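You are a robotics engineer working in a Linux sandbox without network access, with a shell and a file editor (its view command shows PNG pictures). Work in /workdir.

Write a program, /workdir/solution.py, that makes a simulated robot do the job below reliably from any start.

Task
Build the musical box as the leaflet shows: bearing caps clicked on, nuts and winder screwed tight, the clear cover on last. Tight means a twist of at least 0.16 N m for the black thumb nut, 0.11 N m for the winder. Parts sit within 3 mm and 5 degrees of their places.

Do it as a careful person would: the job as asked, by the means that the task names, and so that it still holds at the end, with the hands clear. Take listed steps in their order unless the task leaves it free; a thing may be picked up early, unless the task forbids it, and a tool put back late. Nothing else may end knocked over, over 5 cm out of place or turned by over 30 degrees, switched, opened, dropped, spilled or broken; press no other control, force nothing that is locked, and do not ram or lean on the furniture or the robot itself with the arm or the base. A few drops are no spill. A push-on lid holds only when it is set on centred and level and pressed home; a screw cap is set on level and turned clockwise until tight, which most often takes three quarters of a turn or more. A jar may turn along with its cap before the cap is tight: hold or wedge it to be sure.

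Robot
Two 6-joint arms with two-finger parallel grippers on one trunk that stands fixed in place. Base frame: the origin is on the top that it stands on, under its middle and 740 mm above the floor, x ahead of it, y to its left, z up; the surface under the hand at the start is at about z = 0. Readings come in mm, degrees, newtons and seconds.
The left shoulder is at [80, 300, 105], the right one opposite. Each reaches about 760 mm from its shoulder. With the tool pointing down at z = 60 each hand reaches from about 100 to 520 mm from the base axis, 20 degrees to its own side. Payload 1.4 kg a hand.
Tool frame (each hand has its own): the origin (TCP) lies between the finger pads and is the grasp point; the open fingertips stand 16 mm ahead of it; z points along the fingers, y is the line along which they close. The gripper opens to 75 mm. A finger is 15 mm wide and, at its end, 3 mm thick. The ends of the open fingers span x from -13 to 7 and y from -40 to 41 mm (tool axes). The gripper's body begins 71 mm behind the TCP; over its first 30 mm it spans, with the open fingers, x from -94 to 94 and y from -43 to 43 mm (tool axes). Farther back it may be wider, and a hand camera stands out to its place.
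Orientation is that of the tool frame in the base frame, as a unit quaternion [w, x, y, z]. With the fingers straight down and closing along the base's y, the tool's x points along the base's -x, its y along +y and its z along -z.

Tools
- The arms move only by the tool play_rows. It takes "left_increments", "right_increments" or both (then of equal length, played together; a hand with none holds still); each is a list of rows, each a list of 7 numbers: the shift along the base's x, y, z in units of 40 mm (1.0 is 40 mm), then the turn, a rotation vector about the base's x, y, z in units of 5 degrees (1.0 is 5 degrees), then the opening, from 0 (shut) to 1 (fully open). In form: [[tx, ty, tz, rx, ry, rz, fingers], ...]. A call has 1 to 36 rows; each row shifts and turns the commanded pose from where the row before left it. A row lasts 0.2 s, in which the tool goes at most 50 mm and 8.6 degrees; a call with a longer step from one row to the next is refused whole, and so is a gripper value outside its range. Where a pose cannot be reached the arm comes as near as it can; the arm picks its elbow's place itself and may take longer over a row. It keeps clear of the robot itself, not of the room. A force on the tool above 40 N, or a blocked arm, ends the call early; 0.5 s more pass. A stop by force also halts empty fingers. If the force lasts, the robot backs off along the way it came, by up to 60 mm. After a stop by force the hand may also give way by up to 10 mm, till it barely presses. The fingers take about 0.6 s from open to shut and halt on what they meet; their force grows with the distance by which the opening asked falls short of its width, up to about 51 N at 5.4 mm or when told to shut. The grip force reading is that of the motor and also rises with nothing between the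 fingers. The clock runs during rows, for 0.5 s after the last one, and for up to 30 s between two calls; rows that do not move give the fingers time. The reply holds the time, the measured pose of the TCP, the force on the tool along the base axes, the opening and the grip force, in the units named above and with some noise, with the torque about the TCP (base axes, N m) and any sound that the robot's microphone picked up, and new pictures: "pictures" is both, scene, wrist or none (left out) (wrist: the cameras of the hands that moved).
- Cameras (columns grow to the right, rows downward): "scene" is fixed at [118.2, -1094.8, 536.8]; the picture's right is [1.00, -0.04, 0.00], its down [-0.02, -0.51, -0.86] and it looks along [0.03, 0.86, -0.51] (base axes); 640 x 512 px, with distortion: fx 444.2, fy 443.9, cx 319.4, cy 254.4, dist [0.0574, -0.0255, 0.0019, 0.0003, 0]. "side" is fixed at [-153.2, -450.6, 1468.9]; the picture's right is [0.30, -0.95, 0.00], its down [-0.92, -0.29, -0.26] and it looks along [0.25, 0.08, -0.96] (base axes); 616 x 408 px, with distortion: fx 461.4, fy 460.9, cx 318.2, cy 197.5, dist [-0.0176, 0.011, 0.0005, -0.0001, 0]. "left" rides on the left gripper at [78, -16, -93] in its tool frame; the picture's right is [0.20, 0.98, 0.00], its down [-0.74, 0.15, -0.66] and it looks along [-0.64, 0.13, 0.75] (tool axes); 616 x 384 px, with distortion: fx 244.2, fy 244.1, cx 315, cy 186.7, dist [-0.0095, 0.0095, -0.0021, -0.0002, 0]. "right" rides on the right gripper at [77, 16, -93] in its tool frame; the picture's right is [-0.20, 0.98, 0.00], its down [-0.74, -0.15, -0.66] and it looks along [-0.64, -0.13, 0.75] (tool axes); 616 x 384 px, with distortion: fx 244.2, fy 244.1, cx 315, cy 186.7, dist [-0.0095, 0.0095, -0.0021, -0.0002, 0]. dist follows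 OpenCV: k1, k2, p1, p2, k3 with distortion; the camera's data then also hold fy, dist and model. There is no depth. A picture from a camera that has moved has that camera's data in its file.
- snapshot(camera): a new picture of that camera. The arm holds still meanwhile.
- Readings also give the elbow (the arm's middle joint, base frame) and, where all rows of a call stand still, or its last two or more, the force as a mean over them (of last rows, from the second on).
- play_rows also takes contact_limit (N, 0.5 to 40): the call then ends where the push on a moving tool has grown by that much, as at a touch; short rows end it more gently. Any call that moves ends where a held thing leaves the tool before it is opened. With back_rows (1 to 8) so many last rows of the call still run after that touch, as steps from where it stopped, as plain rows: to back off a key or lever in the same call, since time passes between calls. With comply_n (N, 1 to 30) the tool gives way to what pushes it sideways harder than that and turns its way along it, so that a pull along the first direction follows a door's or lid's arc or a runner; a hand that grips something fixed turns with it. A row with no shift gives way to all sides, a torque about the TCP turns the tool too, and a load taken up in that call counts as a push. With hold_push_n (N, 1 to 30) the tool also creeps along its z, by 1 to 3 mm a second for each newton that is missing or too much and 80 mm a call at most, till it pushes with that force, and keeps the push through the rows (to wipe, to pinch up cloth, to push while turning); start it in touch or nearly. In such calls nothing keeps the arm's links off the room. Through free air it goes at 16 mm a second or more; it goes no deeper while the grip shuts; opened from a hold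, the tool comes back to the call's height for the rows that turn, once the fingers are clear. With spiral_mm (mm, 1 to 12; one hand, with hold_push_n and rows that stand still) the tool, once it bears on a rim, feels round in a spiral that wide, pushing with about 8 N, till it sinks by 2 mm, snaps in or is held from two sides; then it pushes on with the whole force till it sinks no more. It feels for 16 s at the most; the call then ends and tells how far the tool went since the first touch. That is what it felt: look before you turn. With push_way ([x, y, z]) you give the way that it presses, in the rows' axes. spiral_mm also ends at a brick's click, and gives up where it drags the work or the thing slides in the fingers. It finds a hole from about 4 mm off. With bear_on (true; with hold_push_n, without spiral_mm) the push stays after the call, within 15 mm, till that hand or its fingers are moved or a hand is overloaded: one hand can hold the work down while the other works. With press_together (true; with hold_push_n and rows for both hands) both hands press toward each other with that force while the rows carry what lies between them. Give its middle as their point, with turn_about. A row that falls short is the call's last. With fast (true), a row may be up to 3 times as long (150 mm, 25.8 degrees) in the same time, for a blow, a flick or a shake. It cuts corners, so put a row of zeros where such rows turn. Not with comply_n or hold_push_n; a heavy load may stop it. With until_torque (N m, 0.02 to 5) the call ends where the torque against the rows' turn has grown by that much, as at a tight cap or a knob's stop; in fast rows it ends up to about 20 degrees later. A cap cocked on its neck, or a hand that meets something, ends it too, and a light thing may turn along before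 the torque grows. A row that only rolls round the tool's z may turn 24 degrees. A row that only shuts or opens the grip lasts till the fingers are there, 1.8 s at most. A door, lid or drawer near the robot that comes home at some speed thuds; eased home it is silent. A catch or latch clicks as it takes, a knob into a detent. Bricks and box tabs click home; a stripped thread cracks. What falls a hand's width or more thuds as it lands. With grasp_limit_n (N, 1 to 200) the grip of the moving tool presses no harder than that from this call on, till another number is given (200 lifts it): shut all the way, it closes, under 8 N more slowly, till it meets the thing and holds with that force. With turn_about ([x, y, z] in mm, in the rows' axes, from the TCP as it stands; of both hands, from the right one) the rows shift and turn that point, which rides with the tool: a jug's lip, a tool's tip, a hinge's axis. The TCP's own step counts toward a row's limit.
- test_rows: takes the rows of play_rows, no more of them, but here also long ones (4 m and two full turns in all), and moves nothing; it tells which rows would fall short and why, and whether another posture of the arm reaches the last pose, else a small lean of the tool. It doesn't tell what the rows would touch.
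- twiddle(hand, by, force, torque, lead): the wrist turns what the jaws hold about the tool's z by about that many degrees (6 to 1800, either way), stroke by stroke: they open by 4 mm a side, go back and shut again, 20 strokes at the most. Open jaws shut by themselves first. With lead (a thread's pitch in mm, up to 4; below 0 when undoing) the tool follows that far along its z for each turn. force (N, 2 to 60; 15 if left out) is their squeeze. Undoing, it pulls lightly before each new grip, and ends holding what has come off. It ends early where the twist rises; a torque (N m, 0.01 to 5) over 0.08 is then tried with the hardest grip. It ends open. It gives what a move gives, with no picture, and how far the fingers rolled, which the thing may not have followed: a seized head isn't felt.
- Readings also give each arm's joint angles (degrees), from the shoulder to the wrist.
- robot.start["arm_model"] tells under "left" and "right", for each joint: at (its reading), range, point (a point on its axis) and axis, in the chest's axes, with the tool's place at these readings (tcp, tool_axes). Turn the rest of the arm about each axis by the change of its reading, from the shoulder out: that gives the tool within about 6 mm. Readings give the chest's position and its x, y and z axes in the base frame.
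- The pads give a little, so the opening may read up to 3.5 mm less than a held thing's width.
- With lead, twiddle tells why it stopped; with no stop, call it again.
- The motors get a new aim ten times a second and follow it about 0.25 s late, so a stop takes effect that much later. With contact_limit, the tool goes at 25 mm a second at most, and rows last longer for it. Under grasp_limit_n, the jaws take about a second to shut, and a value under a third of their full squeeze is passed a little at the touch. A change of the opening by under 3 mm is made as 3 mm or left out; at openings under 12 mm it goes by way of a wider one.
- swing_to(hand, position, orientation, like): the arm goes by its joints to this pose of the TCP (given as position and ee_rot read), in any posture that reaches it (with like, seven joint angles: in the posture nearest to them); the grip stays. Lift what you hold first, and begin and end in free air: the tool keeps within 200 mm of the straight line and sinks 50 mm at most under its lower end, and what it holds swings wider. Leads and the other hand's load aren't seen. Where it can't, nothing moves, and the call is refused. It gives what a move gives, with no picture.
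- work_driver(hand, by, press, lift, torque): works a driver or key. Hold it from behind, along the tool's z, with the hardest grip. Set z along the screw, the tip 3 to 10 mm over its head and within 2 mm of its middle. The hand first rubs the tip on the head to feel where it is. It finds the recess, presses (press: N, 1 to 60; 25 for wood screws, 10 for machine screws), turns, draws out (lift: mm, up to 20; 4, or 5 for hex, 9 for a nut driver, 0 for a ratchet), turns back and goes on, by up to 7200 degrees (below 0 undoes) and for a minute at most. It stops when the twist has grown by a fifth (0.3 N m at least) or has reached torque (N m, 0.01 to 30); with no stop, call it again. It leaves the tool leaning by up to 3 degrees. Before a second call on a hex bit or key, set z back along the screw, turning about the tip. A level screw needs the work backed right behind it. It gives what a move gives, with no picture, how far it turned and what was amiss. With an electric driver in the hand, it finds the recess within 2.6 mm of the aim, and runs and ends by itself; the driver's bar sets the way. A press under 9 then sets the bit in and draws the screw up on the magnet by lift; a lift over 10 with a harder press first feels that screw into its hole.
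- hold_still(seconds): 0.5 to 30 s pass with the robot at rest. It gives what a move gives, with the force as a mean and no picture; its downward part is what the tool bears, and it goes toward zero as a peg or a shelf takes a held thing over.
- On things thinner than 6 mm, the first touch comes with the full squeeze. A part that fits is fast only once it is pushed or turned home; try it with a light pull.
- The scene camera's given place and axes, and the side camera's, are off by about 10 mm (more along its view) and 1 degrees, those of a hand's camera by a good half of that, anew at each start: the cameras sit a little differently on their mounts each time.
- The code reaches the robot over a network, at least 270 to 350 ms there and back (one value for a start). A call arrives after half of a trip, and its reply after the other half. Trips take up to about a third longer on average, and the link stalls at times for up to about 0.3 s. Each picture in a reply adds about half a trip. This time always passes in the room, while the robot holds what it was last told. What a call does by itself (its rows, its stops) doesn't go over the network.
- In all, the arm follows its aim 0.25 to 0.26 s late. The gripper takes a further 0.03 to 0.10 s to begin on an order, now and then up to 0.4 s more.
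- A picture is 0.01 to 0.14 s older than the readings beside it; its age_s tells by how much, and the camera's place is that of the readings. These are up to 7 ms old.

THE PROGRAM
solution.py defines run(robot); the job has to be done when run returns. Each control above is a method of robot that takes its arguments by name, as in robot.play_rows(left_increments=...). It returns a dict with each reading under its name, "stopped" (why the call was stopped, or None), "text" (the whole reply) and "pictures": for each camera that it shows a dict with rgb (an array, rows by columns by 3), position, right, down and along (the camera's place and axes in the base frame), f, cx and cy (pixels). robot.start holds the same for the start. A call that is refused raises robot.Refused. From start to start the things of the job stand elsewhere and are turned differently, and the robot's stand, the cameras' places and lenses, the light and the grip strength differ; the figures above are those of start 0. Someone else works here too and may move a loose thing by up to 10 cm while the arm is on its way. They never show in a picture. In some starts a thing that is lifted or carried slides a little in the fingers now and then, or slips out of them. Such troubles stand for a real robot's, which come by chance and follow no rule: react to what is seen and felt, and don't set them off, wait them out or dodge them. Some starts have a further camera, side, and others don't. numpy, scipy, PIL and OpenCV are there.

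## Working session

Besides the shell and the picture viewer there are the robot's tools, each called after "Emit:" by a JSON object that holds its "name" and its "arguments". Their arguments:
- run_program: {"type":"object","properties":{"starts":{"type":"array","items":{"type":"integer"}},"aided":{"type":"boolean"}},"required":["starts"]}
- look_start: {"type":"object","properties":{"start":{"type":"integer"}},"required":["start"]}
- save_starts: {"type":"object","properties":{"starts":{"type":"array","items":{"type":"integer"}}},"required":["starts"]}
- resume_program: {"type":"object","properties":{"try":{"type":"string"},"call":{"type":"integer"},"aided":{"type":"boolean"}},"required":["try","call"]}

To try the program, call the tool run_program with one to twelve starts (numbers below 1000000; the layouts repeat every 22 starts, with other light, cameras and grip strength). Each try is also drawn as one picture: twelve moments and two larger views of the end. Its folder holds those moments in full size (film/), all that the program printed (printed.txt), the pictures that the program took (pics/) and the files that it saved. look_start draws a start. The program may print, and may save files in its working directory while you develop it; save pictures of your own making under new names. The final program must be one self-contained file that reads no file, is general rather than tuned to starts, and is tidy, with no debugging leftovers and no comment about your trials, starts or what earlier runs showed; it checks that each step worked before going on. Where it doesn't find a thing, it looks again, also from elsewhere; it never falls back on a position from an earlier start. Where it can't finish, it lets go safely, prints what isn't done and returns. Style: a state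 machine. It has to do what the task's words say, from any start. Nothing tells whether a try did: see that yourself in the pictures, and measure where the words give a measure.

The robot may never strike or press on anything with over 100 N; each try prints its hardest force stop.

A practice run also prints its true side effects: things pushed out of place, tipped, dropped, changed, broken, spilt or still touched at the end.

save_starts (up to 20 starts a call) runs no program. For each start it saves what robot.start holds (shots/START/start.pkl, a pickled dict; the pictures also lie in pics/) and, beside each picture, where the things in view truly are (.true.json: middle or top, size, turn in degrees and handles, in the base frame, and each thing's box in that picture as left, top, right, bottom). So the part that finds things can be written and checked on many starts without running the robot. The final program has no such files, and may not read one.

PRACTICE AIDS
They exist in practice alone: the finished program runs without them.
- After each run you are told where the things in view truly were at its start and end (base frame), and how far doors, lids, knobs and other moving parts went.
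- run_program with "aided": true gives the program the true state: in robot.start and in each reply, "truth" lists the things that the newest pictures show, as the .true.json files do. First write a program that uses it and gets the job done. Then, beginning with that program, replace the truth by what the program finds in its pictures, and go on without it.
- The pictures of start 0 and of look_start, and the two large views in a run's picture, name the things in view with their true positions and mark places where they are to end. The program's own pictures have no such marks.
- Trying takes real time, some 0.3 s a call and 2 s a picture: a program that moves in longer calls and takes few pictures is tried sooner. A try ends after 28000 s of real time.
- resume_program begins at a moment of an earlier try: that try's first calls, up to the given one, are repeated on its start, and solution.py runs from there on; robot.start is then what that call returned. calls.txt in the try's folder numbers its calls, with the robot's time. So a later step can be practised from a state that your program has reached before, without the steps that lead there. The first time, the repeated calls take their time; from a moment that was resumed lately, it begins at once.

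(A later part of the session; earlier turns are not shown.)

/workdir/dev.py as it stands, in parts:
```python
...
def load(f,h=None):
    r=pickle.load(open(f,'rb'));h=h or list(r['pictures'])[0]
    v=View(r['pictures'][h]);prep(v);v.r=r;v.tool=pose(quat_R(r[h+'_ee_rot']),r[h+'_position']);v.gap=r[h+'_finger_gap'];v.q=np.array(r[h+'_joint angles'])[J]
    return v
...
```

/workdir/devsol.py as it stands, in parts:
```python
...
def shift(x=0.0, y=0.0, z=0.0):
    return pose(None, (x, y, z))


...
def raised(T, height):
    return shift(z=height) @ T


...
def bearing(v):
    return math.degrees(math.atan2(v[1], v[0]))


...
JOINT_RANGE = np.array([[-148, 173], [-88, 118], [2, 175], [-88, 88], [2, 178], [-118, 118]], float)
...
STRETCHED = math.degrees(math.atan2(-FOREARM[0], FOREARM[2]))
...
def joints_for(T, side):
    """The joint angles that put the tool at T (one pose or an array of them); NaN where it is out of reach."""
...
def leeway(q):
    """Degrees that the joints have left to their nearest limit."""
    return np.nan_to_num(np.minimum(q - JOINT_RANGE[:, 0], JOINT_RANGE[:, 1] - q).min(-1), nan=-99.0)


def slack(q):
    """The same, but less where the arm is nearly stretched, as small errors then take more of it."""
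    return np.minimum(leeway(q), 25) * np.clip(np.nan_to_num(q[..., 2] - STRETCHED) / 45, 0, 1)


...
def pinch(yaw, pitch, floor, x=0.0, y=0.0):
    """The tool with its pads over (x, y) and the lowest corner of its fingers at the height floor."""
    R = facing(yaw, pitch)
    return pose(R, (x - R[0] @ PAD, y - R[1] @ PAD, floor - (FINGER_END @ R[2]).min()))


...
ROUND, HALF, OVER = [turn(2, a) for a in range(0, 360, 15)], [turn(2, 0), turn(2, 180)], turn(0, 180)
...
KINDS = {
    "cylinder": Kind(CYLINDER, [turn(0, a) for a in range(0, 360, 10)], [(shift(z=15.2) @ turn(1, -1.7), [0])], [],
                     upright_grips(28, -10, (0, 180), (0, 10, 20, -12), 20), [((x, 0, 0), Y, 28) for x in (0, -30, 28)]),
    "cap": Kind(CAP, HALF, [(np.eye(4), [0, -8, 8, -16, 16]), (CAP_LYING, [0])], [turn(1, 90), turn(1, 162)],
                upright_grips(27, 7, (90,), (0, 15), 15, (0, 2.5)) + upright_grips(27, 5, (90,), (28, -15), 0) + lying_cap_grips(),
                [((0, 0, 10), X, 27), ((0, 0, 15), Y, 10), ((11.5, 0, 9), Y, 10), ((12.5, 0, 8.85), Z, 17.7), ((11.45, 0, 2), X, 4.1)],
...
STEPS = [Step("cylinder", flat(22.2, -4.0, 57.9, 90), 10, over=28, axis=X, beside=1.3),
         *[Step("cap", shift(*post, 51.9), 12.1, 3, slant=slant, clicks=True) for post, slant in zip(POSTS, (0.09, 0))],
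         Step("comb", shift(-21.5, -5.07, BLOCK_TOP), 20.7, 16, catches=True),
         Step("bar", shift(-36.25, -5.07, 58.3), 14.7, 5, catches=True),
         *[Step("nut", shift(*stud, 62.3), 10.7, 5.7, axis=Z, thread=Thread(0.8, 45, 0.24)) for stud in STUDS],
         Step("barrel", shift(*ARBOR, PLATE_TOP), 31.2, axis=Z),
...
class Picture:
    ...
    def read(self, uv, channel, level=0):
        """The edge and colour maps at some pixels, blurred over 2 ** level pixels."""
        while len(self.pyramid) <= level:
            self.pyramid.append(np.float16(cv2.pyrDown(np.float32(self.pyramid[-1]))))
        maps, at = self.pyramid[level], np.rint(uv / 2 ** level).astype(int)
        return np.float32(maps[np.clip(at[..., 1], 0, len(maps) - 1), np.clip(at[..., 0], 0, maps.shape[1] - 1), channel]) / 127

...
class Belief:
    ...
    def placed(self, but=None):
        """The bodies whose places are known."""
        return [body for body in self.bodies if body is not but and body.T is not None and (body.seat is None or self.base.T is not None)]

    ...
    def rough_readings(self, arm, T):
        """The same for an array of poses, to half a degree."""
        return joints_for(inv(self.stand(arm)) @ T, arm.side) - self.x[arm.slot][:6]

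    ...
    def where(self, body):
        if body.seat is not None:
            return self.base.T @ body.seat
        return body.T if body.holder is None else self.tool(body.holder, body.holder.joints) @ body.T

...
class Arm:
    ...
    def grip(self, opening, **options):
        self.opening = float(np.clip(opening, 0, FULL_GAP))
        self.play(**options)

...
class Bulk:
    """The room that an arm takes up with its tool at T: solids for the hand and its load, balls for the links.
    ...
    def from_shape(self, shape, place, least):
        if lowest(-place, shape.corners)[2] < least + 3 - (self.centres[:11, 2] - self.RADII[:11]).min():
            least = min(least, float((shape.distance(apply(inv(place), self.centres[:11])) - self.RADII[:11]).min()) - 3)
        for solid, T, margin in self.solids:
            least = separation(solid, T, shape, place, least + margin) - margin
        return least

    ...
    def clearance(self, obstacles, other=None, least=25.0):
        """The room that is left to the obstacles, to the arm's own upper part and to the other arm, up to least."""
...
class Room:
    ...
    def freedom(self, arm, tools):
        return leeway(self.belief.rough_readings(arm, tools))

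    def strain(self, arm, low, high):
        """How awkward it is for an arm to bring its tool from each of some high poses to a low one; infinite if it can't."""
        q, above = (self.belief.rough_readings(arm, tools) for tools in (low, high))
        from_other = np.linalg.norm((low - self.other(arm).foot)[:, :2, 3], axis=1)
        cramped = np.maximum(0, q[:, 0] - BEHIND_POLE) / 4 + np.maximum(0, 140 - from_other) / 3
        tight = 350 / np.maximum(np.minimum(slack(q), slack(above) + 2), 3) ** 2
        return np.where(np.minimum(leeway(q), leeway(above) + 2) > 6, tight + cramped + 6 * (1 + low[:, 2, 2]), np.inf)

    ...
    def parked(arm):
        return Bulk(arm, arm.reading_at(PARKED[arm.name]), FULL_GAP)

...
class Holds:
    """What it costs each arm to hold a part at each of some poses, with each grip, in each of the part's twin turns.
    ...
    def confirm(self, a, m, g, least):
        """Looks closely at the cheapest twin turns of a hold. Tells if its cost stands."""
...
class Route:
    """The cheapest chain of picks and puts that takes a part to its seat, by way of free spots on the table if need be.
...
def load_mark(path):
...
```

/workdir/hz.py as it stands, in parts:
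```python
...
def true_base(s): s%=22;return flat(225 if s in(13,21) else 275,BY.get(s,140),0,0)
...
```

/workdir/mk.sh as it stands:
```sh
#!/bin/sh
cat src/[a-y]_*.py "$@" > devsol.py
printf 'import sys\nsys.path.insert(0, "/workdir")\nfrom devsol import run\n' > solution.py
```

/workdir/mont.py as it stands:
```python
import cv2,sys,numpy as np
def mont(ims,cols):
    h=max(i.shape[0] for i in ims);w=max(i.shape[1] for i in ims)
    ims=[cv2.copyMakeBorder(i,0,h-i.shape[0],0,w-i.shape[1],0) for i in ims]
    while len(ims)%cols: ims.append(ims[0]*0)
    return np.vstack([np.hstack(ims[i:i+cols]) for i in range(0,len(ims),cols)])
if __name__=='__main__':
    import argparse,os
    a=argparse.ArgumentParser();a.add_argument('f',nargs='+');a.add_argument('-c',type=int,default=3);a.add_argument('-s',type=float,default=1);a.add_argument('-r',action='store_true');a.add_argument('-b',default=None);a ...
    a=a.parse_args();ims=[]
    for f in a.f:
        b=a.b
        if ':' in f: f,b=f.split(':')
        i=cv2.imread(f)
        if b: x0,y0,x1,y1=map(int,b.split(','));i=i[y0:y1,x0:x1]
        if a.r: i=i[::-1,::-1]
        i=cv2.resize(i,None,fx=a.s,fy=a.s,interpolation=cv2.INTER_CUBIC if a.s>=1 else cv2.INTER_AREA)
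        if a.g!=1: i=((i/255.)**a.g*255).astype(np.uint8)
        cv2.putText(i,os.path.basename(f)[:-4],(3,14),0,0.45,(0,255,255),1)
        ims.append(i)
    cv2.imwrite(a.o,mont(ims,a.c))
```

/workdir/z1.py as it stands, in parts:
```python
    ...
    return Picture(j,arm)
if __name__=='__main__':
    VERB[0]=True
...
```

```bash
cd /workdir; cat > z4.py <<'EOF'
exec(open('rp.py').read())
class R0:
    Refused=type('Refused',(Exception,),{})
    def test_rows(s,**k): return {'text':''}
def show(mark):
    job=load_mark(mark)
    for a in job.arms: a.robot=R0()
    room,part,step=job.room,job.part,job.step
    print(mark,part.holder and part.holder.name, job.belief.where(part)[:3,3].round(), 'mishaps',len(room.mishaps))
    r=Route(room,part,step)
    for l in r.legs:
        gi=KINDS[part.name].grips.index(l.grip) if l.grip in KINDS[part.name].grips else '*'
        T=l.release@l.grip.tool
        q=job.belief.rough_readings(l.arm,T); qh=job.belief.rough_readings(l.arm,raised(T,step.over-step.drop))
        print('  ',l.arm.name,gi,l.last,l.release[:3,3].round(),'q',q.round(),'lee',leeway(q).round(1),'slack',slack(q).round(1),'hi',leeway(qh).round(1),slack(qh).round(1),'strain',room.strain(l.arm,T[None],raised(T,step.over-step.drop)[None]).round(1))
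    seat=job.belief.base.T@raised(step.seat,step.drop)
    for arm in job.arms:
        out=[]
        for gi,g in enumerate(KINDS[part.name].grips):
            if g.fitting:
                for tw in KINDS[part.name].twins:
                    T=seat@tw@g.tool
                    s=room.strain(arm,T[None],raised(T,step.over-step.drop)[None])[0]
                    if s<np.inf: out.append((gi,round(float(s),1),round(float(leeway(job.belief.rough_readings(arm,T))),1)))
        print('   ',arm.name,out)
    return job
if __name__=='__main__':
    print(JOINT_RANGE.T, STRETCHED)
    for m in sys.argv[1:]: show('runs/'+m)
EOF
OMP_NUM_THREADS=1 python z4.py 042_start109/marks/0073_plan.pkl 042_start109/marks/0091_plan.pkl 042_start109/marks/0098_plan.pkl 042_start109/marks/0123_plan.pkl 042_start109/marks/0142_plan.pkl 042_start109/marks/0228_plan.pkl 042_start109/marks/0258_plan.pkl; grep -n "^==\|leg \|SETBACK" runs/042_start109/log.txt | cut -c1-150 | grep -B12 -m1 "NEXT_STEP cap  \[call 1" | cut -c1-120
```

```text
[[-148.  -88.    2.  -88.    2. -118.]
 [ 173.  118.  175.   88.  178.  118.]] 13.76078511179124
runs/042_start109/marks/0073_plan.pkl None [ 348. -286.    5.] mishaps 0
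   right 7 False [ 268. -144.    3.] q [  2.   1. 146.  31.  50.  93.] lee 25.1 slack 25.0 hi 25.1 25.0 strain [1.8]
   right 1 True [243. 149.  55.] q [ 67.  51.  42.  73.  82. -22.] lee 15.1 slack 9.5 hi 5.9 2.0 strain [22.2]
    right [(1, 22.2, 15.1)]
    left [(0, 0.6, 27.0), (1, 0.8, 34.5)]
runs/042_start109/marks/0091_plan.pkl None [ 269. -142.    0.] mishaps 0
   right 1 True [242. 149.  55.] q [ 67.  50.  42.  73.  82. -22.] lee 15.1 slack 9.5 hi 6.0 2.1 strain [21.5]
    right [(1, 21.4, 15.1)]
    left [(0, 0.6, 27.0), (1, 0.8, 34.5)]
runs/042_start109/marks/0098_plan.pkl right [ 269. -143.   28.] mishaps 0
   right * False [100. -32.   2.] q [ 80.   2. 124.  40.  84. -10.] lee 47.8 slack 25.0 hi 42.0 25.0 strain [0.7]
   right 1 True [242. 150.  55.] q [ 67.  51.  42.  73.  82. -22.] lee 15.0 slack 9.4 hi 5.9 2.0 strain [22.1]
    right [(1, 22.1, 15.0)]
    left [(0, 0.6, 27.0), (1, 0.8, 34.5)]
runs/042_start109/marks/0123_plan.pkl None [ 99. -31.   0.] mishaps 0
   right 1 True [242. 150.  55.] q [ 67.  50.  42.  73.  82. -22.] lee 15.0 slack 9.5 hi 5.9 2.0 strain [22.]
    right [(1, 21.9, 15.0)]
    left [(0, 0.6, 27.0), (1, 0.8, 34.5)]
runs/042_start109/marks/0142_plan.pkl right [ 98. -31.  28.] mishaps 0
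   right * False [100. -32.   2.] q [ 80.   2. 125.  40.  85.  -9.] lee 48.5 slack 25.0 hi 42.7 25.0 strain [0.7]
   right 1 True [243. 150.  55.] q [ 67.  51.  42.  73.  82. -22.] lee 15.0 slack 9.4 hi 6.0 2.1 strain [21.5]
    right [(1, 21.4, 15.0)]
    left [(0, 0.6, 27.0), (1, 0.8, 34.5)]
runs/042_start109/marks/0228_plan.pkl right [ 98. -33.  29.] mishaps 0
   right * True [243. 150.  55.] q [ 67.  51.  41.  74.  82. -22.] lee 14.0 slack 8.5 hi 4.6 1.4 strain [31.]
    right [(1, 21.6, 14.9)]
    left [(0, 0.6, 27.0), (1, 0.8, 34.4)]
runs/042_start109/marks/0258_plan.pkl None [100. -33.   0.] mishaps 3
   right 1 True [242. 151.  55.] q [ 67.  51.  42.  73.  82. -23.] lee 14.6 slack 9.0 hi 5.4 1.8 strain [24.8]
    right [(1, 24.8, 14.6)]
    left [(0, 0.6, 27.0), (1, 0.8, 34.5)]
920:   leg GRASP right 1 last part at [100.24 -31.53  -0.01] cpu 0.8
921:== GRASP cap  [call 1127, setbacks 12, cpu 126, rss 355]
933:== PLAN cap  [call 1135, setbacks 12, cpu 127, rss 355]
934:   leg SET_DOWN right * [100. -32.   0.] part at [ 99.01 -32.08  30.65] cpu 0.5
935:== SET_DOWN cap  [call 1151, setbacks 12, cpu 128, rss 355]
944:== PLAN cap  [call 1157, setbacks 12, cpu 128, rss 355]
946:   leg GRASP right 1 last part at [100.66 -32.24   0.03] cpu 0.9
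947:== GRASP cap  [call 1170, setbacks 12, cpu 129, rss 355]
960:== PLAN cap  [call 1177, setbacks 12, cpu 130, rss 355]
961:   leg INSERT right * last part at [ 97.81 -32.83  27.06] cpu 0.4
962:== INSERT cap  [call 1177, setbacks 12, cpu 131, rss 355]
989:== VERIFY cap  [call 1190, setbacks 12, cpu 131, rss 355]
993:== NEXT_STEP cap  [call 1190, setbacks 12, cpu 132, rss 355]
```

```bash
cd /workdir; cat > z5.py <<'EOF'
exec(open('z4.py').read().split("if __name__")[0])
job=load_mark('runs/'+sys.argv[1])
for a in job.arms: a.robot=R0()
room,part,step=job.room,job.part,job.step
keep=[]
oi=devsol.Holds.__init__
def ni(s,*a,**k): oi(s,*a,**k); keep.append(s)
devsol.Holds.__init__=ni
r=Route(room,part,step)
put,take=keep[-2:]
print('put at seat',put.costs[:,0].min(2).round(1))
for a in range(2):
    for g in range(4): put.confirm(a,0,g,0)
print('confirmed',put.costs[:,0,:4].round(1).tolist())
spots={}
for m,(rel,rest) in enumerate(r.stations):
    if m>r.here and rest[2,2]>.99:
        for g in range(2): take.confirm(1,m,g,1)
        k=tuple(rest[:2,3].round()); spots.setdefault(k,[]).append((take.costs[1,m,:2].min(),put.costs[0,m].min()))
for k,v in spots.items():
    v=np.array(v); print(k,len(v),'left take',v[:,0].min().round(1),'right put',v[:,1].min().round(1),'sum',v.sum(1).min().round(1))
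for b in job.belief.placed(): print(b.name,job.belief.where(b)[:3,3].round(),round(bearing(job.belief.where(b)[:,0])))
for g in range(2):
  for s in range(2):
    T=put.tools[0,g,s]; arm=job.arms[1]
    if room.freedom(arm,T)>0:
        bulk=Bulk(arm,T,put.gaps[g])
        print(g,s,[(b.name,round(bulk.from_shape(b.shape,job.belief.where(b),10),1)) for b in job.belief.placed(part) if bulk.from_shape(b.shape,job.belief.where(b),10)<10],[round(bulk.from_shape(*f,10),1) for f in room.fixtures],bulk.clearance([],put.parked[0]))
EOF
OMP_NUM_THREADS=1 python z5.py 042_start109/marks/0258_plan.pkl
```

```text
put at seat [[ inf 50.7  inf  inf  inf  inf  inf  inf  inf  inf  inf  inf  inf  inf  inf  inf  inf  inf  inf  inf  inf  inf  inf  inf  inf  inf  inf  inf]
 [ inf  inf  inf  inf  inf  inf  inf  inf  inf  inf  inf  inf  inf  inf  inf  inf  inf  inf  inf  inf  inf  inf  inf  inf  inf  inf  inf  inf]]
confirmed [[[inf, inf], [50.7, inf], [inf, inf], [inf, inf]], [[inf, inf], [inf, inf], [inf, inf], [inf, inf]]]
(np.float64(100.0), np.float64(-32.0)) 90 left take 12.6 right put 0.6 sum 13.1
(np.float64(100.0), np.float64(24.0)) 90 left take 12.6 right put 0.6 sum 13.1
(np.float64(292.0), np.float64(-96.0)) 90 left take 13.1 right put 0.6 sum 13.7
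(np.float64(188.0), np.float64(-64.0)) 30 left take 12.6 right put 0.6 sum 13.2
(np.float64(268.0), np.float64(-144.0)) 90 left take 13.8 right put 0.6 sum 14.4
(np.float64(132.0), np.float64(-72.0)) 90 left take 12.6 right put 0.6 sum 13.1
(np.float64(148.0), np.float64(-176.0)) 90 left take 13.8 right put 0.6 sum 14.4
(np.float64(100.0), np.float64(80.0)) 90 left take 12.6 right put 0.6 sum 13.3
(np.float64(244.0), np.float64(-64.0)) 30 left take 12.8 right put 0.6 sum 13.3
(np.float64(212.0), np.float64(-144.0)) 90 left take 13.2 right put 0.6 sum 13.7
(np.float64(148.0), np.float64(-120.0)) 20 left take 12.7 right put 0.6 sum 13.2
(np.float64(340.0), np.float64(-80.0)) 90 left take 16.7 right put 0.6 sum 17.4
(np.float64(100.0), np.float64(136.0)) 90 left take 12.6 right put 0.8 sum 13.3
(np.float64(276.0), np.float64(-200.0)) 90 left take inf right put 0.6 sum inf
(np.float64(292.0), np.float64(-248.0)) 90 left take inf right put 0.6 sum inf
(np.float64(396.0), np.float64(-80.0)) 90 left take inf right put 0.7 sum inf
base [221.  88.   0.] 1
leaflet [ 463. -117.    0.] 0
comb rest [ 383. -183.   -0.] -28
cylinder rest [  78. -141.    0.] 60
cap [100. -33.   0.] -1
cap [ 183. -327.    5.] 127
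comb [ 364. -174.   14.] -29
bar [ 417. -203.   13.] 151
nut [ 229. -103.   -0.] 0
nut [ 320. -354.    0.] -3
barrel [ 259. -319.    0.] 6
winder [ 175. -123.   10.] 171
brake [ 219. -192.    0.] 157
wheel [ 195. -245.    0.] 2
cover [381.  81.  -1.] -2
0 1 [('base', -1.5)] [10, 10, 10, 10] 25.0
1 1 [('base', -1.3)] [10, 10, 10, 10] 25.0
```

```bash
cd /workdir; sed -n 110,186p src/c_models.py | cut -c1-210; grep -n "def facing" -A5 src/a_geom.py
```

```text
        self.tool, self.width, self.cost, self.fitting, self.span = tool, width, cost, fitting, span or width

    @property
    def opening(self):
        return min(FULL_GAP, self.span + 2 * FINGER_ROOM)


class Kind:
    """A kind of part. twins are the turns that leave it looking the same, rests the ways in which it may be put on the table,
    each with the leans about its x at which it may be let go, and falls the other ways in which it may come to lie.

    grips suit its rests; pinches (middle, direction, width) are all the places where two fingers can hold it;
    presses are poses in which the fingertips bear on it."""

    def __init__(self, shape, twins, rests, falls, grips, pinches, presses=()):
        self.shape, self.twins, self.rests, self.grips, self.pinches, self.presses = shape, np.array(twins), rests, grips, pinches, presses
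        self.lies = [rest for rest, _ in rests] + [raised(T, -lowest(T, shape.corners)[2]) for T in falls]
        for grip in grips:
            near = apply(inv(grip.tool), shape.probes)
            near = near[(np.abs(near[:, 0]) < 12) & (near[:, 2] < 28)]
            grip.span = max(grip.width, 2 * np.abs(near[:, 1]).max()) if shape is not COVER else grip.width


def upright_grips(width, floor, yaws, pitches, fitting, place=(0, 0), cost=0.0):
    return [Grip(pinch(yaw, pitch, floor, *place), width, cost + abs(pitch) / 15, abs(pitch) <= fitting) for yaw in yaws for pitch in pitches]


def lying_cap_grips():
    """Across the whole cap, or else along one of its legs."""
    across = [Grip(inv(CAP_LYING) @ pinch(yaw, pitch, 1.5, 0, 1), 27, abs(pitch) / 20, False)
              for yaw in (90, -90) for pitch in (0, 15, 28, 44, -15, -28)]
    return across + [Grip(inv(CAP_LYING) @ turn(2, yaw) @ pinch(0, pitch, 1.5, -12.5 if pitch > 0 else 12.5, 1.65 * side), 17.7, 8, False)
                     for yaw, side in ((0, 1), (180, -1)) for pitch in (0, 20, 30, 40, -15, -28)]


def all_round(height, width):
    return [((0, 0, height), about(2, yaw)[:, 1], width) for yaw in range(0, 180, 15)]


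ROUND, HALF, OVER = [turn(2, a) for a in range(0, 360, 15)], [turn(2, 0), turn(2, 180)], turn(0, 180)
STANDING, LEANS = [(np.eye(4), [0])], (0, 10, 20, 30, 40, -12, -25)
CAP_LYING = shift(z=5) @ turn(0, 90) @ shift(z=-10.5)
WINDER_LYING = shift(z=5.8) @ turn(0, 106) @ shift(z=-14.5)
KINDS = {
    "cylinder": Kind(CYLINDER, [turn(0, a) for a in range(0, 360, 10)], [(shift(z=15.2) @ turn(1, -1.7), [0])], [],
                     upright_grips(28, -10, (0, 180), (0, 10, 20, -12), 20), [((x, 0, 0), Y, 28) for x in (0, -30, 28)]),
    "cap": Kind(CAP, HALF, [(np.eye(4), [0, -8, 8, -16, 16]), (CAP_LYING, [0])], [turn(1, 90), turn(1, 162)],
                upright_grips(27, 7, (90,), (0, 15), 15, (0, 2.5)) + upright_grips(27, 5, (90,), (28, -15), 0) + lying_cap_grips(),
                [((0, 0, 10), X, 27), ((0, 0, 15), Y, 10), ((11.5, 0, 9), Y, 10), ((12.5, 0, 8.85), Z, 17.7), ((11.45, 0, 2), X, 4.1)],
                upright_grips(0, 17.7, (90,), (0, 10, 20), 0, (0, 3.5))),
    "comb": Kind(COMB, [np.eye(4)], STANDING, [OVER], upright_grips(54.3, 0.4, (90, -90), (0, 8, -8, 18), 8, (0.35, 0)),
                 [((0.35, y, 4.5), X, 54.3) for y in (0, 32, -32)] + [((-19, y, 3), Z, 6) for y in (0, 44, -44)],
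                 upright_grips(0, 6, (0, 15, -15, 180), (0, 10, -10), 0, (-25, 0))),
    "bar": Kind(BAR, HALF, STANDING, [turn(1, 90)],
                upright_grips(17.4, -1, (90,), (0, 8, -8, 18), 8) + upright_grips(17.4, 0.3, (90,), (0, 8, -8, 18), 8, cost=1),
                [((0, y, 2), X, 17.4) for y in (0, 20, 36)] + [((0, y, 2), Z, 4) for y in (0, 22, 41)],
                upright_grips(0, 4, (0, 20, -20), (0, 10, 20), 0)),
    "nut": Kind(NUT, ROUND, STANDING, [turn(0, 90), OVER], upright_grips(22.5, 3.5, (0,), LEANS, 12),
                [((0, 0, 8.5), Y, 22.5), ((0, 0, 6.4), Z, 12.8)]),
    "barrel": Kind(BARREL, ROUND, STANDING, [turn(0, 98), OVER], upright_grips(36, 7, (0,), LEANS, 12),
                   [((0, 0, 13), Y, 36), ((0, 0, 1.5), Y, 41.4), ((8, 0, 10.35), Z, 20.7)]),
    "winder": Kind(WINDER, HALF, STANDING, [WINDER_LYING], upright_grips(31.6, 13, (90,), (0, 15, -15), 15),
                   all_round(7, 11.6) + [((0, 0, 22), X, 31.6)]),
    "brake": Kind(BRAKE, HALF, STANDING, [turn(0, 97), OVER], upright_grips(9, 9, (0,), LEANS, 12),
                  all_round(1.35, 15) + [((0, 0, 13), Y, 9), ((0, 0, 17.5), X, 31.6), ((0, 0, 12), Z, 24)]),
    "wheel": Kind(WHEEL, ROUND, STANDING, [turn(0, 125), OVER], upright_grips(11.6, 5.5, (0,), LEANS, 12),
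                  [((0, 0, 12), Y, 11.6), ((0, 0, 1.6), Y, 32.6), ((0, 0, 9), Z, 18)]),
    "cover": Kind(COVER, HALF, STANDING, [], upright_grips(22, 85, range(0, 180, 15), (0, 10, 20, 30), 30), all_round(93, 22)),
}


class Thread:
    """How a part is screwed on: the pitch, the turn after which it feels the same to the fingers, and the twist to reach."""

    def __init__(self, pitch, period, torque):
        self.pitch, self.period, self.torque = pitch, period, torque

108:def facing(yaw, pitch=0.0):
109-    """Tool axes: camera behind when looking along yaw, fingers leaning forward by pitch."""
110-    return about(2, yaw) @ about(1, -pitch) @ DOWN
111-
112-
113-# ---------------------------------------------------------------- kinematics
```

```bash
cd /workdir; cat > z6.py <<'EOF'
exec(open('z4.py').read().split("if __name__")[0])
job=load_mark('runs/042_start109/marks/0258_plan.pkl')
room,part,step=job.room,job.part,job.step
B=job.belief; arm=job.arms[1]
for name,st in (('cap0',STEPS[1]),('cap1',STEPS[2])):
  for floor in (7,9,11):
    for y in (2.5,0,-1.5,-2.5):
        out=[]
        for pitch in (0,15,-10):
            g=pinch(90,pitch,floor,0,y)
            out.append([round(Bulk(arm,B.base.T@raised(st.seat,d)@tw@g,(32,27)).from_shape(B.base.shape,B.base.T,10),1) for tw in HALF for d in (3,0)])
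        print(name,floor,y,out)
for bx,by in ((225,90),(225,140),(275,90),(275,140),(275,40),(275,-60),(275,-160)):
    s=[]
    for a in job.arms:
        for pitch in (0,15):
            for k,tw in enumerate(HALF):
                T=shift(bx,by)@raised(STEPS[1].seat,3)@tw@pinch(90,pitch,7,0,2.5)
                c=room.strain(a,T[None],raised(T,24)[None])[0]
                if c<np.inf: s.append((a.name[0],pitch,k,round(float(c),1)))
    print(bx,by,s)
EOF
OMP_NUM_THREADS=1 python z6.py; grep -h -A1 "== PLAN cap" runs/0*/log.txt | grep -c INSERT
```

```text
cap0 7 2.5 [[3.4, 3.4, -1.5, -1.6], [2.7, 2.3, -1.3, -1.8], [2.7, 2.6, -1.5, -1.8]]
cap0 7 0 [[0.9, 0.9, -0.6, -1.9], [1.1, 0.3, -0.0, -1.0], [0.3, 0.2, -0.8, -1.8]]
cap0 7 -1.5 [[-0.5, -0.6, -0.2, -1.4], [-0.3, -0.7, 0.9, 0.0], [-1.1, -1.1, -0.3, -1.4]]
cap0 7 -2.5 [[-1.5, -1.5, 0.0, -0.8], [-1.0, -1.7, 1.4, 0.5], [-1.6, -2.0, 0.0, -1.4]]
cap0 9 2.5 [[3.4, 3.4, -1.2, -1.5], [3.5, 2.7, -0.9, -1.7], [2.7, 2.6, -0.8, -1.5]]
cap0 9 0 [[0.9, 0.9, -0.0, -1.3], [1.2, 0.9, 0.5, -0.1], [0.5, 0.3, -0.0, -1.4]]
cap0 9 -1.5 [[-0.5, -0.6, 0.6, -0.6], [0.1, -0.3, 1.4, 0.5], [-0.5, -1.0, 0.3, -0.7]]
cap0 9 -2.5 [[-1.4, -1.5, 1.0, 0.0], [-0.4, -1.1, 1.9, 1.2], [-1.2, -1.9, 0.7, -0.1]]
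cap0 11 2.5 [[3.4, 3.4, -0.3, -1.4], [4.0, 3.1, -0.1, -1.3], [2.8, 2.7, -0.0, -1.3]]
cap0 11 0 [[1.0, 0.9, 0.8, -0.0], [1.5, 1.1, 1.3, 0.0], [1.0, 0.4, 0.9, -0.2]]
cap0 11 -1.5 [[-0.1, -0.5, 1.4, 0.0], [0.7, -0.1, 1.9, 1.4], [-0.1, -0.9, 1.4, -0.2]]
cap0 11 -2.5 [[-0.4, -1.5, 1.5, 0.4], [-0.3, -0.6, 2.6, 1.5], [-0.5, -1.5, 1.4, 0.1]]
cap1 7 2.5 [[1.5, 0.5, 4.4, 4.4], [1.5, 1.2, 4.4, 4.4], [1.5, 0.4, 4.4, 4.4]]
cap1 7 0 [[2.2, 1.3, 3.9, 3.9], [3.4, 2.1, 4.2, 3.5], [2.1, 1.1, 3.3, 3.2]]
cap1 7 -1.5 [[3.0, 1.8, 2.4, 2.4], [3.8, 3.2, 3.0, 2.5], [2.6, 1.5, 2.0, 1.8]]
cap1 7 -2.5 [[3.4, 2.1, 1.5, 1.4], [4.4, 3.5, 2.1, 1.7], [3.2, 1.5, 1.7, 1.0]]
cap1 9 2.5 [[2.1, 1.4, 4.4, 4.4], [2.1, 1.5, 4.4, 4.4], [2.1, 1.4, 4.5, 4.4]]
cap1 9 0 [[3.5, 2.0, 3.9, 3.9], [3.7, 3.0, 4.4, 4.0], [3.3, 1.5, 3.5, 3.3]]
cap1 9 -1.5 [[3.8, 2.4, 2.5, 2.4], [4.4, 3.8, 3.3, 3.0], [3.6, 2.1, 3.1, 2.0]]
cap1 9 -2.5 [[3.9, 3.4, 2.0, 1.5], [4.4, 4.2, 2.6, 2.0], [3.6, 2.4, 2.1, 1.2]]
cap1 11 2.5 [[2.9, 1.5, 4.5, 4.4], [3.0, 2.0, 4.5, 4.4], [3.2, 1.5, 4.8, 4.4]]
cap1 11 0 [[3.8, 2.8, 4.0, 3.9], [4.2, 3.7, 4.5, 4.4], [3.8, 2.5, 4.3, 3.3]]
cap1 11 -1.5 [[4.5, 3.6, 3.2, 2.4], [4.5, 4.2, 3.6, 3.0], [4.0, 3.0, 3.1, 2.5]]
cap1 11 -2.5 [[4.5, 3.6, 3.2, 1.5], [4.5, 4.4, 2.9, 2.6], [4.7, 3.6, 2.6, 1.9]]
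225 90 [('l', 0, 1, 0.6), ('l', 15, 1, 0.8)]
225 140 [('l', 0, 0, 2.2), ('l', 0, 1, 0.7), ('l', 15, 1, 0.8)]
275 90 [('l', 0, 1, 0.7), ('l', 15, 1, 0.8)]
275 140 [('l', 0, 0, 1.4), ('l', 0, 1, 0.6), ('l', 15, 1, 0.8)]
275 40 [('r', 15, 0, 3.2), ('l', 0, 1, 0.7), ('l', 15, 1, 0.8)]
275 -60 [('r', 0, 0, 4.3), ('r', 15, 0, 0.8), ('l', 0, 1, 1.7), ('l', 15, 1, 0.8)]
275 -160 [('r', 0, 0, 1.1), ('r', 15, 0, 0.8), ('l', 15, 1, 1.2)]
65
```

```bash
cd /workdir; for d in runs/0*_start10 runs/0*_start32 runs/0*_start54 runs/0*_start21 runs/0*_start43 runs/0*_start65 runs/0*_start87 runs/042_start131 runs/042_start153; do [ -f $d/log.txt ] && { echo $d; awk '/NEXT_STEP cap/{n++} n==1' $d/log.txt | grep "leg \|SETBACK" | cut -c1-75 | awk '{printf "%s | ", $0} END{print ""}' | tr -s ' ' | cut -c1-700; }; done
```

```text
runs/021_start32
 leg GRASP right 15 [ 92. 128. 0.] part at [150.63 -65.26 4.85] cpu 1 | leg SET_DOWN right * [ 92. 128. 0.] part at [152.24 -65.39 34.39] cpu | leg GRASP left 0 last part at [ 92.16 127.09 0.04] cpu 0.1 | leg INSERT left * last part at [ 92.66 125.68 29.1 ] cpu 0.0 | 
runs/025_start32

runs/038_start54

runs/030_start43
 leg GRASP right 7 [ 268. -144. 0.] part at [ 347.12 -285.13 4.98] | leg SET_DOWN right * [ 268. -144. 0.] part at [ 344.38 -288.16 33.6 | leg GRASP right 1 last part at [ 267.65 -143.14 0.03] cpu 0.0 | leg SET_DOWN right * [ 268. -144. 0.] part at [ 267.99 -144.14 28.4 | leg GRASP right 1 last part at [ 269.19 -143.55 0.04] cpu 0.0 | leg INSERT right * last part at [ 267.71 -144.11 28.14] cpu 0.0 | !! SETBACK the arm does not reach there @ reading_for < probe < align < ins | leg SET_DOWN right * [100. -40. 0.] part at [236.84 148.78 96.67] cpu | leg GRASP left 1 last part at [ 99.78 -40.39 0.04] cpu 0.0 | leg INSERT left * last part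 at [ 99.32 -39.88 28.22] cpu 0.0 | !! SETBACK it does not 
runs/031_start43

runs/032_start43

runs/042_start131
 leg GRASP right 15 [ 252. -248. 0.] part at [ 341.38 -286.07 4.96] | leg SET_DOWN right * [ 308. -264. 0.] part at [ 344.56 -285.8 34.9 | leg GRASP right 1 last part at [ 307.39 -263.46 -0.03] cpu 0.4 | leg SET_DOWN right * [284. -96. 0.] part at [ 310.02 -261.85 29.51] | leg GRASP right 1 last part at [283.45 -97.02 0. ] cpu 0.4 | leg SET_DOWN right * [284. -96. 0.] part at [284.66 -96.96 29.9 ] cpu | leg GRASP right 1 last part at [284.16 -96.11 0.01] cpu 0.4 | leg INSERT right * last part at [283.47 -96.03 29.61] cpu 0.5 | !! SETBACK the arm does not reach there @ reading_for < probe < align < ins | leg SET_DOWN right * [284. -96. 0.] part at [238.07 151.09 77.4 ] cpu | leg GRASP right 1
runs/042_start153
 leg GRASP right 7 [ 268. -144. 0.] part at [ 345.93 -286.27 4.86] | leg SET_DOWN right * [ 268. -144. 0.] part at [ 348.68 -286.88 33.9 | leg GRASP right 1 last part at [ 268.12 -143.68 -0.02] cpu 0.4 | leg SET_DOWN right * [284. -96. 0.] part at [ 267.85 -144.51 29.67] | leg GRASP right 1 last part at [284.29 -96.57 0.01] cpu 0.5 | leg INSERT right * last part at [283.23 -97.47 28.47] cpu 0.0 | 
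```

```bash
cd /workdir; ls -d runs/*_start10 runs/*_start32 runs/*_start54 runs/*_start76 runs/*_start98 2>/dev/null; ls shots | tr '\n' ' '; python - <<'EOF'
import json,glob
for s in range(22):
    for f in glob.glob(f'/workdir/shots/{s}/pics/*scene*.true.json')[:1]:
        j=json.load(open(f)); t=j if isinstance(j,list) else j.get('things',j)
        for o in t:
            if 'base' in o.get('name','') or 'walnut' in o.get('name',''): print(s,{k:v for k,v in o.items() if k in('name','middle','turn')})
EOF
cat mock.py | head -60
```

```text
runs/008_start10
runs/021_start32
runs/025_start32
runs/036_start54
runs/038_start54
0 1 10 11 12 13 14 15 16 17 18 19 2 20 21 22 23 24 25 26 27 28 29 3 30 31 32 33 34 35 36 37 38 39 4 5 6 7 8 9 1 {'name': 'musical box base'}
3 {'name': 'musical box base'}
4 {'name': 'musical box base'}
6 {'name': 'musical box base'}
9 {'name': 'musical box base'}
12 {'name': 'musical box base'}
13 {'name': 'musical box base'}
15 {'name': 'musical box base'}
16 {'name': 'musical box base'}
17 {'name': 'musical box base'}
18 {'name': 'musical box base'}
# kinematic mock: catches plain errors and checks the clearance along all ways
import sys,os,pickle,numpy as np
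os.chdir('/workdir');sys.path.insert(0,'/workdir');os.environ['MODS']='abc'
exec(open('hz.py').read());_tp,_tb=true_parts,true_base
from devsol import *
DEV['mock']=1
class Mock:
    Refused=RuntimeError
    def __init__(m,s):
        m.start=pickle.load(open(f'/workdir/shots/{s}/start.pkl','rb'));m.r=dict(m.start);m.T={};m.turned=0;m.worst={}
        for h in('left','right'):
            w,x,y,z=m.r[h+'_ee_rot'];m.T[h]=pose(Rotation.from_quat([x,y,z,w]).as_matrix(),m.r[h+'_position'])
    def test_rows(m,**k): m.tests=getattr(m,'tests',0)+1;return dict(text='fine')
    def play_rows(m,**k):
        r=m.r=dict(m.r);r['stopped']=None;r['pictures']={};r['text']='';job=DEV['job'];st=DEV['state']
        for h in('left','right'):
            arm=job.arms[h=='left'];rows=k.get(h+'_increments',());assert len(rows)<=36
            for row in rows:
                f=3 if k.get('fast') else 1
                assert np.linalg.norm(row[:3])<=1.25*f and np.linalg.norm(row[3:6])*5<=8.6*f and 0<=row[6]<=1,row
                T=pose(spin(np.array(row[3:6])*5)@m.T[h][:3,:3],m.T[h][:3,3]+np.array(row[:3])*40);r['t']+=.2
                if 'contact_limit' in k and row[2]<0:
                    b=Bulk(arm,T,arm.gap,arm.load);hit=b.height()<-.3
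                    if st in('insert','press') and arm.load: hit=(T@arm.load.T)[2,3]<job.step.seat[2,3]+(5 if job.step.thread else -.5)
                    if hit:
                        r['stopped']='force'
                        if k['contact_limit']>10: r['text']='heard: snap'
                        break
                if 'until_torque' in k:
                    if m.turned>900: r['stopped']='torque';break
                    m.turned+=abs(row[5])*5
                if st!='screw': m.turned=0
                m.T[h]=T;w=0
                if st in('grasp','set_down','insert','plan','recover'): w=arm.grasp.width if arm.load else job.leg.grip.width if st=='grasp' else 0
                if st=='screw': w=KINDS[job.step.name].grips[0].width
                if st=='hand_over': w=arm.grasp.width if arm.load else job.leg.grip.width
                r[h+'_finger_gap']=max(w,row[6]*75) if row[6]==0 else row[6]*75
                r[h+'_position']=T[:3,3].round(2).tolist();r[h+'_ee_rot']=np.roll(Rotation.from_matrix(T[:3,:3]).as_quat(),1)
                q=joints_for(T,arm.side);assert leeway(q)>-.5,(st,q)
                if len(rows)>4 and not k.keys()&{'contact_limit','until_torque','fast'} and job.belief.base.T is not None:
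                    o=job.room.other(arm);c=Bulk(arm,T,arm.gap,arm.load).clearance(job.room.obstacles(),job.room.bulk(o,o.joints))
                    if c<2: m.worst[DEV['calls']+1]=min(m.worst.get(DEV['calls']+1,9),round(c))
        r['t']+=.9;return r
_way=Room.way
def way(self,arm,goal):
    try: return _way(self,arm,goal)
    except Setback:
        o=self.other(arm)
        for q in(arm.joints,goal):
            b=self.bulk(arm,q);print('  q',q,'h %.0f'%b.height(),'self %.0f'%b.clearance([]),'other %.0f'%b.clearance([],self.bulk(o,o.joints)),[(i,round(c)) for i,x in enumerate(self.obstacles()) for c in[b.from_shape(*x,25)] if c<20])
        raise
Room.way=way
def survey(job):
    B=job.belief;Z6=np.zeros((6,6));DEV['job']=job;DEV['state']='survey';B.put(B.base,_tb(s),Z6);B.put(job.leaflet,B.base.T@shift(248,-200),Z6);job.leaflet.shape=LEAFLET_WALL;job.room.fixtures.append((NEIGHBOURS,B.base.T.copy()))
    tp=_tp(s)
    for k,T in tp: B.put(next(b for b in job.parts if b.name==k and b.T is None),T,Z6)
    d=dict(tp);B.put(job.comb_rest,d['comb']@shift(20,0,-14),Z6)
    if d['cylinder'][2,3]>19.5: B.put(job.cylinder_rest,flat(*d['cylinder'][:2,3],0,bearing(d['cylinder'][:,0])),Z6)
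    TB=job.eyes.table;p=TB.points;TB.bare.flat[(p[:,0]>-30)&(p[:,0]<500)&(p[:,1]>B.base.T[1,3]-490)&(p[:,1]<150)]=1
    for sh,T in job.room.obstacles(): TB.bare.flat[sh.distance(apply(inv(T),p+4*Z))<8]=0
```

```bash
cd /workdir; sed -n '60,200p' mock.py | cut -c1-220; grep -n "base" runs/021_start32/log.txt | head -5 | cut -c1-160; grep -n "leg \|SETBACK\|NEXT" runs/036_start54/log.txt | head -20 | cut -c1-120; python - <<'EOF'
import os; os.chdir('/workdir'); os.environ['MODS']='abc'
exec(open('hz.py').read())
for s in (10,21,13,2,11,20,14): print(s,true_base(s)[:3,3].round(),true_base(s)[:2,0].round(2))
EOF
```

```text
    for sh,T in job.room.obstacles(): TB.bare.flat[sh.distance(apply(inv(T),p+4*Z))<8]=0
    for a in job.arms[::-1]: job.sweep(a)
    return State.CALIBRATE
Job.survey=survey;Eyes.look=Eyes.watch_again=lambda *a:None
for n in('see_base','see_load','see_lying','see_around','watch','find'): setattr(Eyes,n,lambda *a:True)
Eyes.inspect=lambda e,p,b,v:DEV['job'].step.seat
Belief.feel=lambda *a:None
import hashlib
for s in map(int,sys.argv[1:]):
    _T=true_parts;os.chdir('/workdir');tp_=_tp(s);_tp0=_tp;_tp=lambda s,v=tp_:v
    os.makedirs(f'/tmp/mock_start{s}',exist_ok=True);os.chdir(f'/tmp/mock_start{s}');os.system('rm -rf log.txt fit rec');DEV['calls']=0
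    t=time.time();m=Mock(s);run(m);print(s,'calls',DEV['calls'],'t %.0f'%DEV['last']['t'],'cpu %.0f'%(time.time()-t),'tight',m.worst,'tests',getattr(m,'tests',0),flush=True);_tp=_tp0
17:  FOUND base [269.99  92.16  -0.01] yaw -0 merit 0.62
38:    meas base sup 0.71 share 0.70 surp 1.3 [] [-0.13  0.75  0.73  0.21  0.21  0.02]
40:    meas base sup 0.73 share 0.57 surp 1.4 [] [-0.29 -0.47  0.16  0.16 -0.02 -0.06]
42:    meas base sup 0.71 share 0.94 surp 3.3 [] [ 2.24 -0.83  0.97  0.07 -0.19 -0.19]
44:    meas base sup 0.69 share 0.93 surp 1.9 [] [ 0.41  0.26  0.21  0.2   0.2  -0.09]
10 [275.  90.   0.] [1. 0.]
21 [225.  90.   0.] [1. 0.]
13 [225. 140.   0.] [1. 0.]
2 [275.  40.   0.] [1. 0.]
11 [275.  40.   0.] [1. 0.]
20 [275.  40.   0.] [1. 0.]
14 [275. -60.   0.] [1. 0.]grep: runs/036_start54/log.txt: No such file or directory
```

```bash
cd /workdir; echo '{}' > dev.json; ./mk.sh devhook.py; cp old/solution_040.py solution.py; (OMP_NUM_THREADS=1 timeout 500 python mock.py 10 > m1.log 2>&1 &) ; OMP_NUM_THREADS=1 timeout 500 python mock.py 21 > m2.log 2>&1; sleep 20; tail -3 m1.log m2.log | cut -c1-200; for s in 10 21; do echo == $s; awk '/NEXT_STEP cap/{n++} n==1' /tmp/mock_start$s/log.txt | grep "leg \|SETBACK" | cut -c1-90 | head -14; done; grep -n "leg " runs/021_start32/log.txt | head -8 | cut -c1-110
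```

```text
== 10
   leg GRASP right *  part at [156.24 -65.2    5.  ] cpu 1.6
   leg HAND_OVER left 19  part at [156.24 -65.2   35.  ] cpu 0.5
   leg SET_DOWN left * [158.34   1.82   5.  ] part at [270.41  32.09 194.57] cpu 0.8
   leg GRASP right *  part at [158.34   1.83   5.  ] cpu 1.3
   leg HAND_OVER left 25  part at [158.34   1.83  35.  ] cpu 0.5
   leg SET_DOWN left * [137.66  -1.82   5.  ] part at [283.9   27.   204.84] cpu 0.8
   leg GRASP right *  part at [137.66  -1.83   5.  ] cpu 1.3
   leg HAND_OVER left 24  part at [137.66  -1.82  35.  ] cpu 0.4
   leg SET_DOWN left * [137.66   1.82   5.  ] part at [332.09 -24.37 218.72] cpu 0.8
   leg GRASP right *  part at [137.66   1.83   5.  ] cpu 1.4
   leg HAND_OVER left 24  part at [137.65   1.83  35.  ] cpu 0.5
   leg SET_DOWN left * [137.66   1.82   5.  ] part at [332.1  -24.38 218.73] cpu 0.7
   leg GRASP right *  part at [137.66   1.82   5.  ] cpu 1.4
   leg HAND_OVER left 24  part at [137.65   1.82  35.  ] cpu 0.4
== 21
   leg GRASP right 7 [ 148. -216.    0.] part at [ 354.72 -282.19    5.  ] cpu 1.6
   leg SET_DOWN right * [ 148. -216.    0.] part at [ 354.72 -282.19   35.  ] cpu 1.6
   leg GRASP right 1 last part at [ 148.   -216.01    0.  ] cpu 0.8
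   leg INSERT right * last part at [ 147.99 -216.01   30.  ] cpu 0.4
57:   leg GRASP right 1 last part at [  80.95 -111.85   19.67] cpu 0.1
73:   leg INSERT right * last part at [  81.25 -112.29   50.28] cpu 0.0
108:   leg GRASP right 15 [ 92. 128.   0.] part at [150.63 -65.26   4.85] cpu 1.0
126:   leg SET_DOWN right * [ 92. 128.   0.] part at [152.24 -65.39  34.39] cpu 1.0
138:   leg GRASP left 0 last part at [ 92.16 127.09   0.04] cpu 0.1
151:   leg INSERT left * last part at [ 92.66 125.68  29.1 ] cpu 0.0
186:   leg GRASP right 15 [ 92. 128.   0.] part at [ 294.09 -286.99    4.99] cpu 1.7
203:   leg SET_DOWN right * [ 92. 128.   0.] part at [ 292.29 -286.49   33.59] cpu 1.6tail: option used in invalid context -- 3
```

```bash
cd /workdir; cat > z6.py <<'EOF'
exec(open('z4.py').read().split("if __name__")[0])
job=load_mark('runs/042_start109/marks/0258_plan.pkl')
room,part,step=job.room,job.part,job.step
B=job.belief; arm=job.arms[1]; st=STEPS[1]
for k,tw in enumerate(HALF):
  for pitch in (-25,-15,0,15,22,28,35):
    out=[]
    for floor,y in (((7,2.5),(9,2.5),(7,1)) if k==0 else ((7,0),(7,-2.5),(8,-2),(9,-1.5),(9,-2.5))):
        g=pinch(90,pitch,floor,0,y)
        out.append([round(Bulk(arm,B.base.T@raised(st.seat,d)@tw@g,(32,27)).from_shape(B.base.shape,B.base.T,10),1) for d in (3,0)])
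    s=[]
    for bx,by in ((225,90),(275,90),(225,140),(275,140)):
        T=shift(bx,by)@raised(STEPS[1].seat,3)@tw@pinch(90,pitch,7,0,2.5)
        s.append('/'.join('%.1f'%room.strain(a,T[None],raised(T,24)[None])[0] for a in job.arms))
    print(k,pitch,out,s)
T=shift(275,90)@raised(STEPS[1].seat,3)@pinch(90,0,7,0,2.5); print(joints_for(T,-1),joints_for(T,1), job.arms[1].side, B.rough_readings(job.arms[1],T))
EOF
OMP_NUM_THREADS=1 python z6.py; tail -n 2 m1.log | cut -c1-200; tail -n 2 m2.log | cut -c1-200
```

```text
0 -25 [[2.0, 2.0], [2.3, 2.0], [1.0, 0.5]] ['inf/1.7', 'inf/1.4', 'inf/1.1', 'inf/1.1']
0 -15 [[2.4, 2.4], [2.4, 2.4], [1.1, 0.9]] ['inf/3.7', 'inf/2.0', 'inf/0.8', 'inf/0.8']
0 0 [[3.4, 3.4], [3.4, 3.4], [1.9, 1.9]] ['inf/inf', 'inf/inf', 'inf/2.2', 'inf/1.4']
0 15 [[2.7, 2.3], [3.5, 2.7], [1.7, 1.2]] ['inf/inf', 'inf/inf', 'inf/inf', 'inf/inf']
0 22 [[2.4, 1.7], [3.4, 2.3], [1.4, 0.9]] ['1.2/inf', '5.6/inf', 'inf/inf', 'inf/inf']
0 28 [[2.2, 1.3], [2.9, 1.9], [1.2, 0.5]] ['1.3/inf', '1.3/inf', '2.2/inf', 'inf/inf']
0 35 [[1.8, 1.1], [2.3, 1.3], [0.8, -0.1]] ['1.6/inf', '1.6/inf', '1.6/inf', '2.0/inf']
1 -25 [[-1.4, -1.5], [-0.7, -2.1], [-0.0, -1.7], [-0.0, -1.4], [0.0, -1.4]] ['inf/5.3', 'inf/6.1', 'inf/3.0', 'inf/2.9']
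1 -15 [[-1.2, -1.6], [-0.0, -1.4], [0.0, -1.4], [0.0, -1.1], [0.5, -0.5]] ['inf/1.8', 'inf/1.9', 'inf/1.5', 'inf/1.4']
1 0 [[-0.6, -1.9], [0.0, -0.8], [0.3, -0.5], [0.6, -0.6], [1.0, 0.0]] ['inf/0.6', 'inf/0.7', 'inf/0.7', 'inf/0.6']
1 15 [[-0.0, -1.0], [1.4, 0.5], [1.4, 0.5], [1.4, 0.5], [1.9, 1.2]] ['inf/0.8', 'inf/0.8', 'inf/0.8', 'inf/0.8']
1 22 [[0.0, -0.5], [1.6, 0.8], [1.5, 1.1], [1.4, 1.0], [2.2, 1.5]] ['inf/1.0', 'inf/1.0', 'inf/1.0', 'inf/1.0']
1 28 [[0.0, -0.3], [2.0, 1.5], [1.7, 1.4], [1.5, 1.2], [2.3, 1.7]] ['inf/1.3', 'inf/1.3', 'inf/1.3', 'inf/1.3']
1 35 [[-0.0, -0.2], [2.2, 1.9], [1.8, 1.5], [1.5, 1.3], [2.4, 2.1]] ['inf/1.6', 'inf/1.6', 'inf/1.6', 'inf/1.6']
[ 22.98  -2.07 117.32  64.75  90.   112.98] [ 64.6   nan   nan   nan  90.  -25.4] -1 [ 24.3   -4.51 118.83  61.2   90.51 113.51]
The musical box is built.
21 calls 675 t 754 cpu 37 tight {308: -3, 327: -2, 336: -2, 432: -9, 626: -4, 650: -6} tests 379
```

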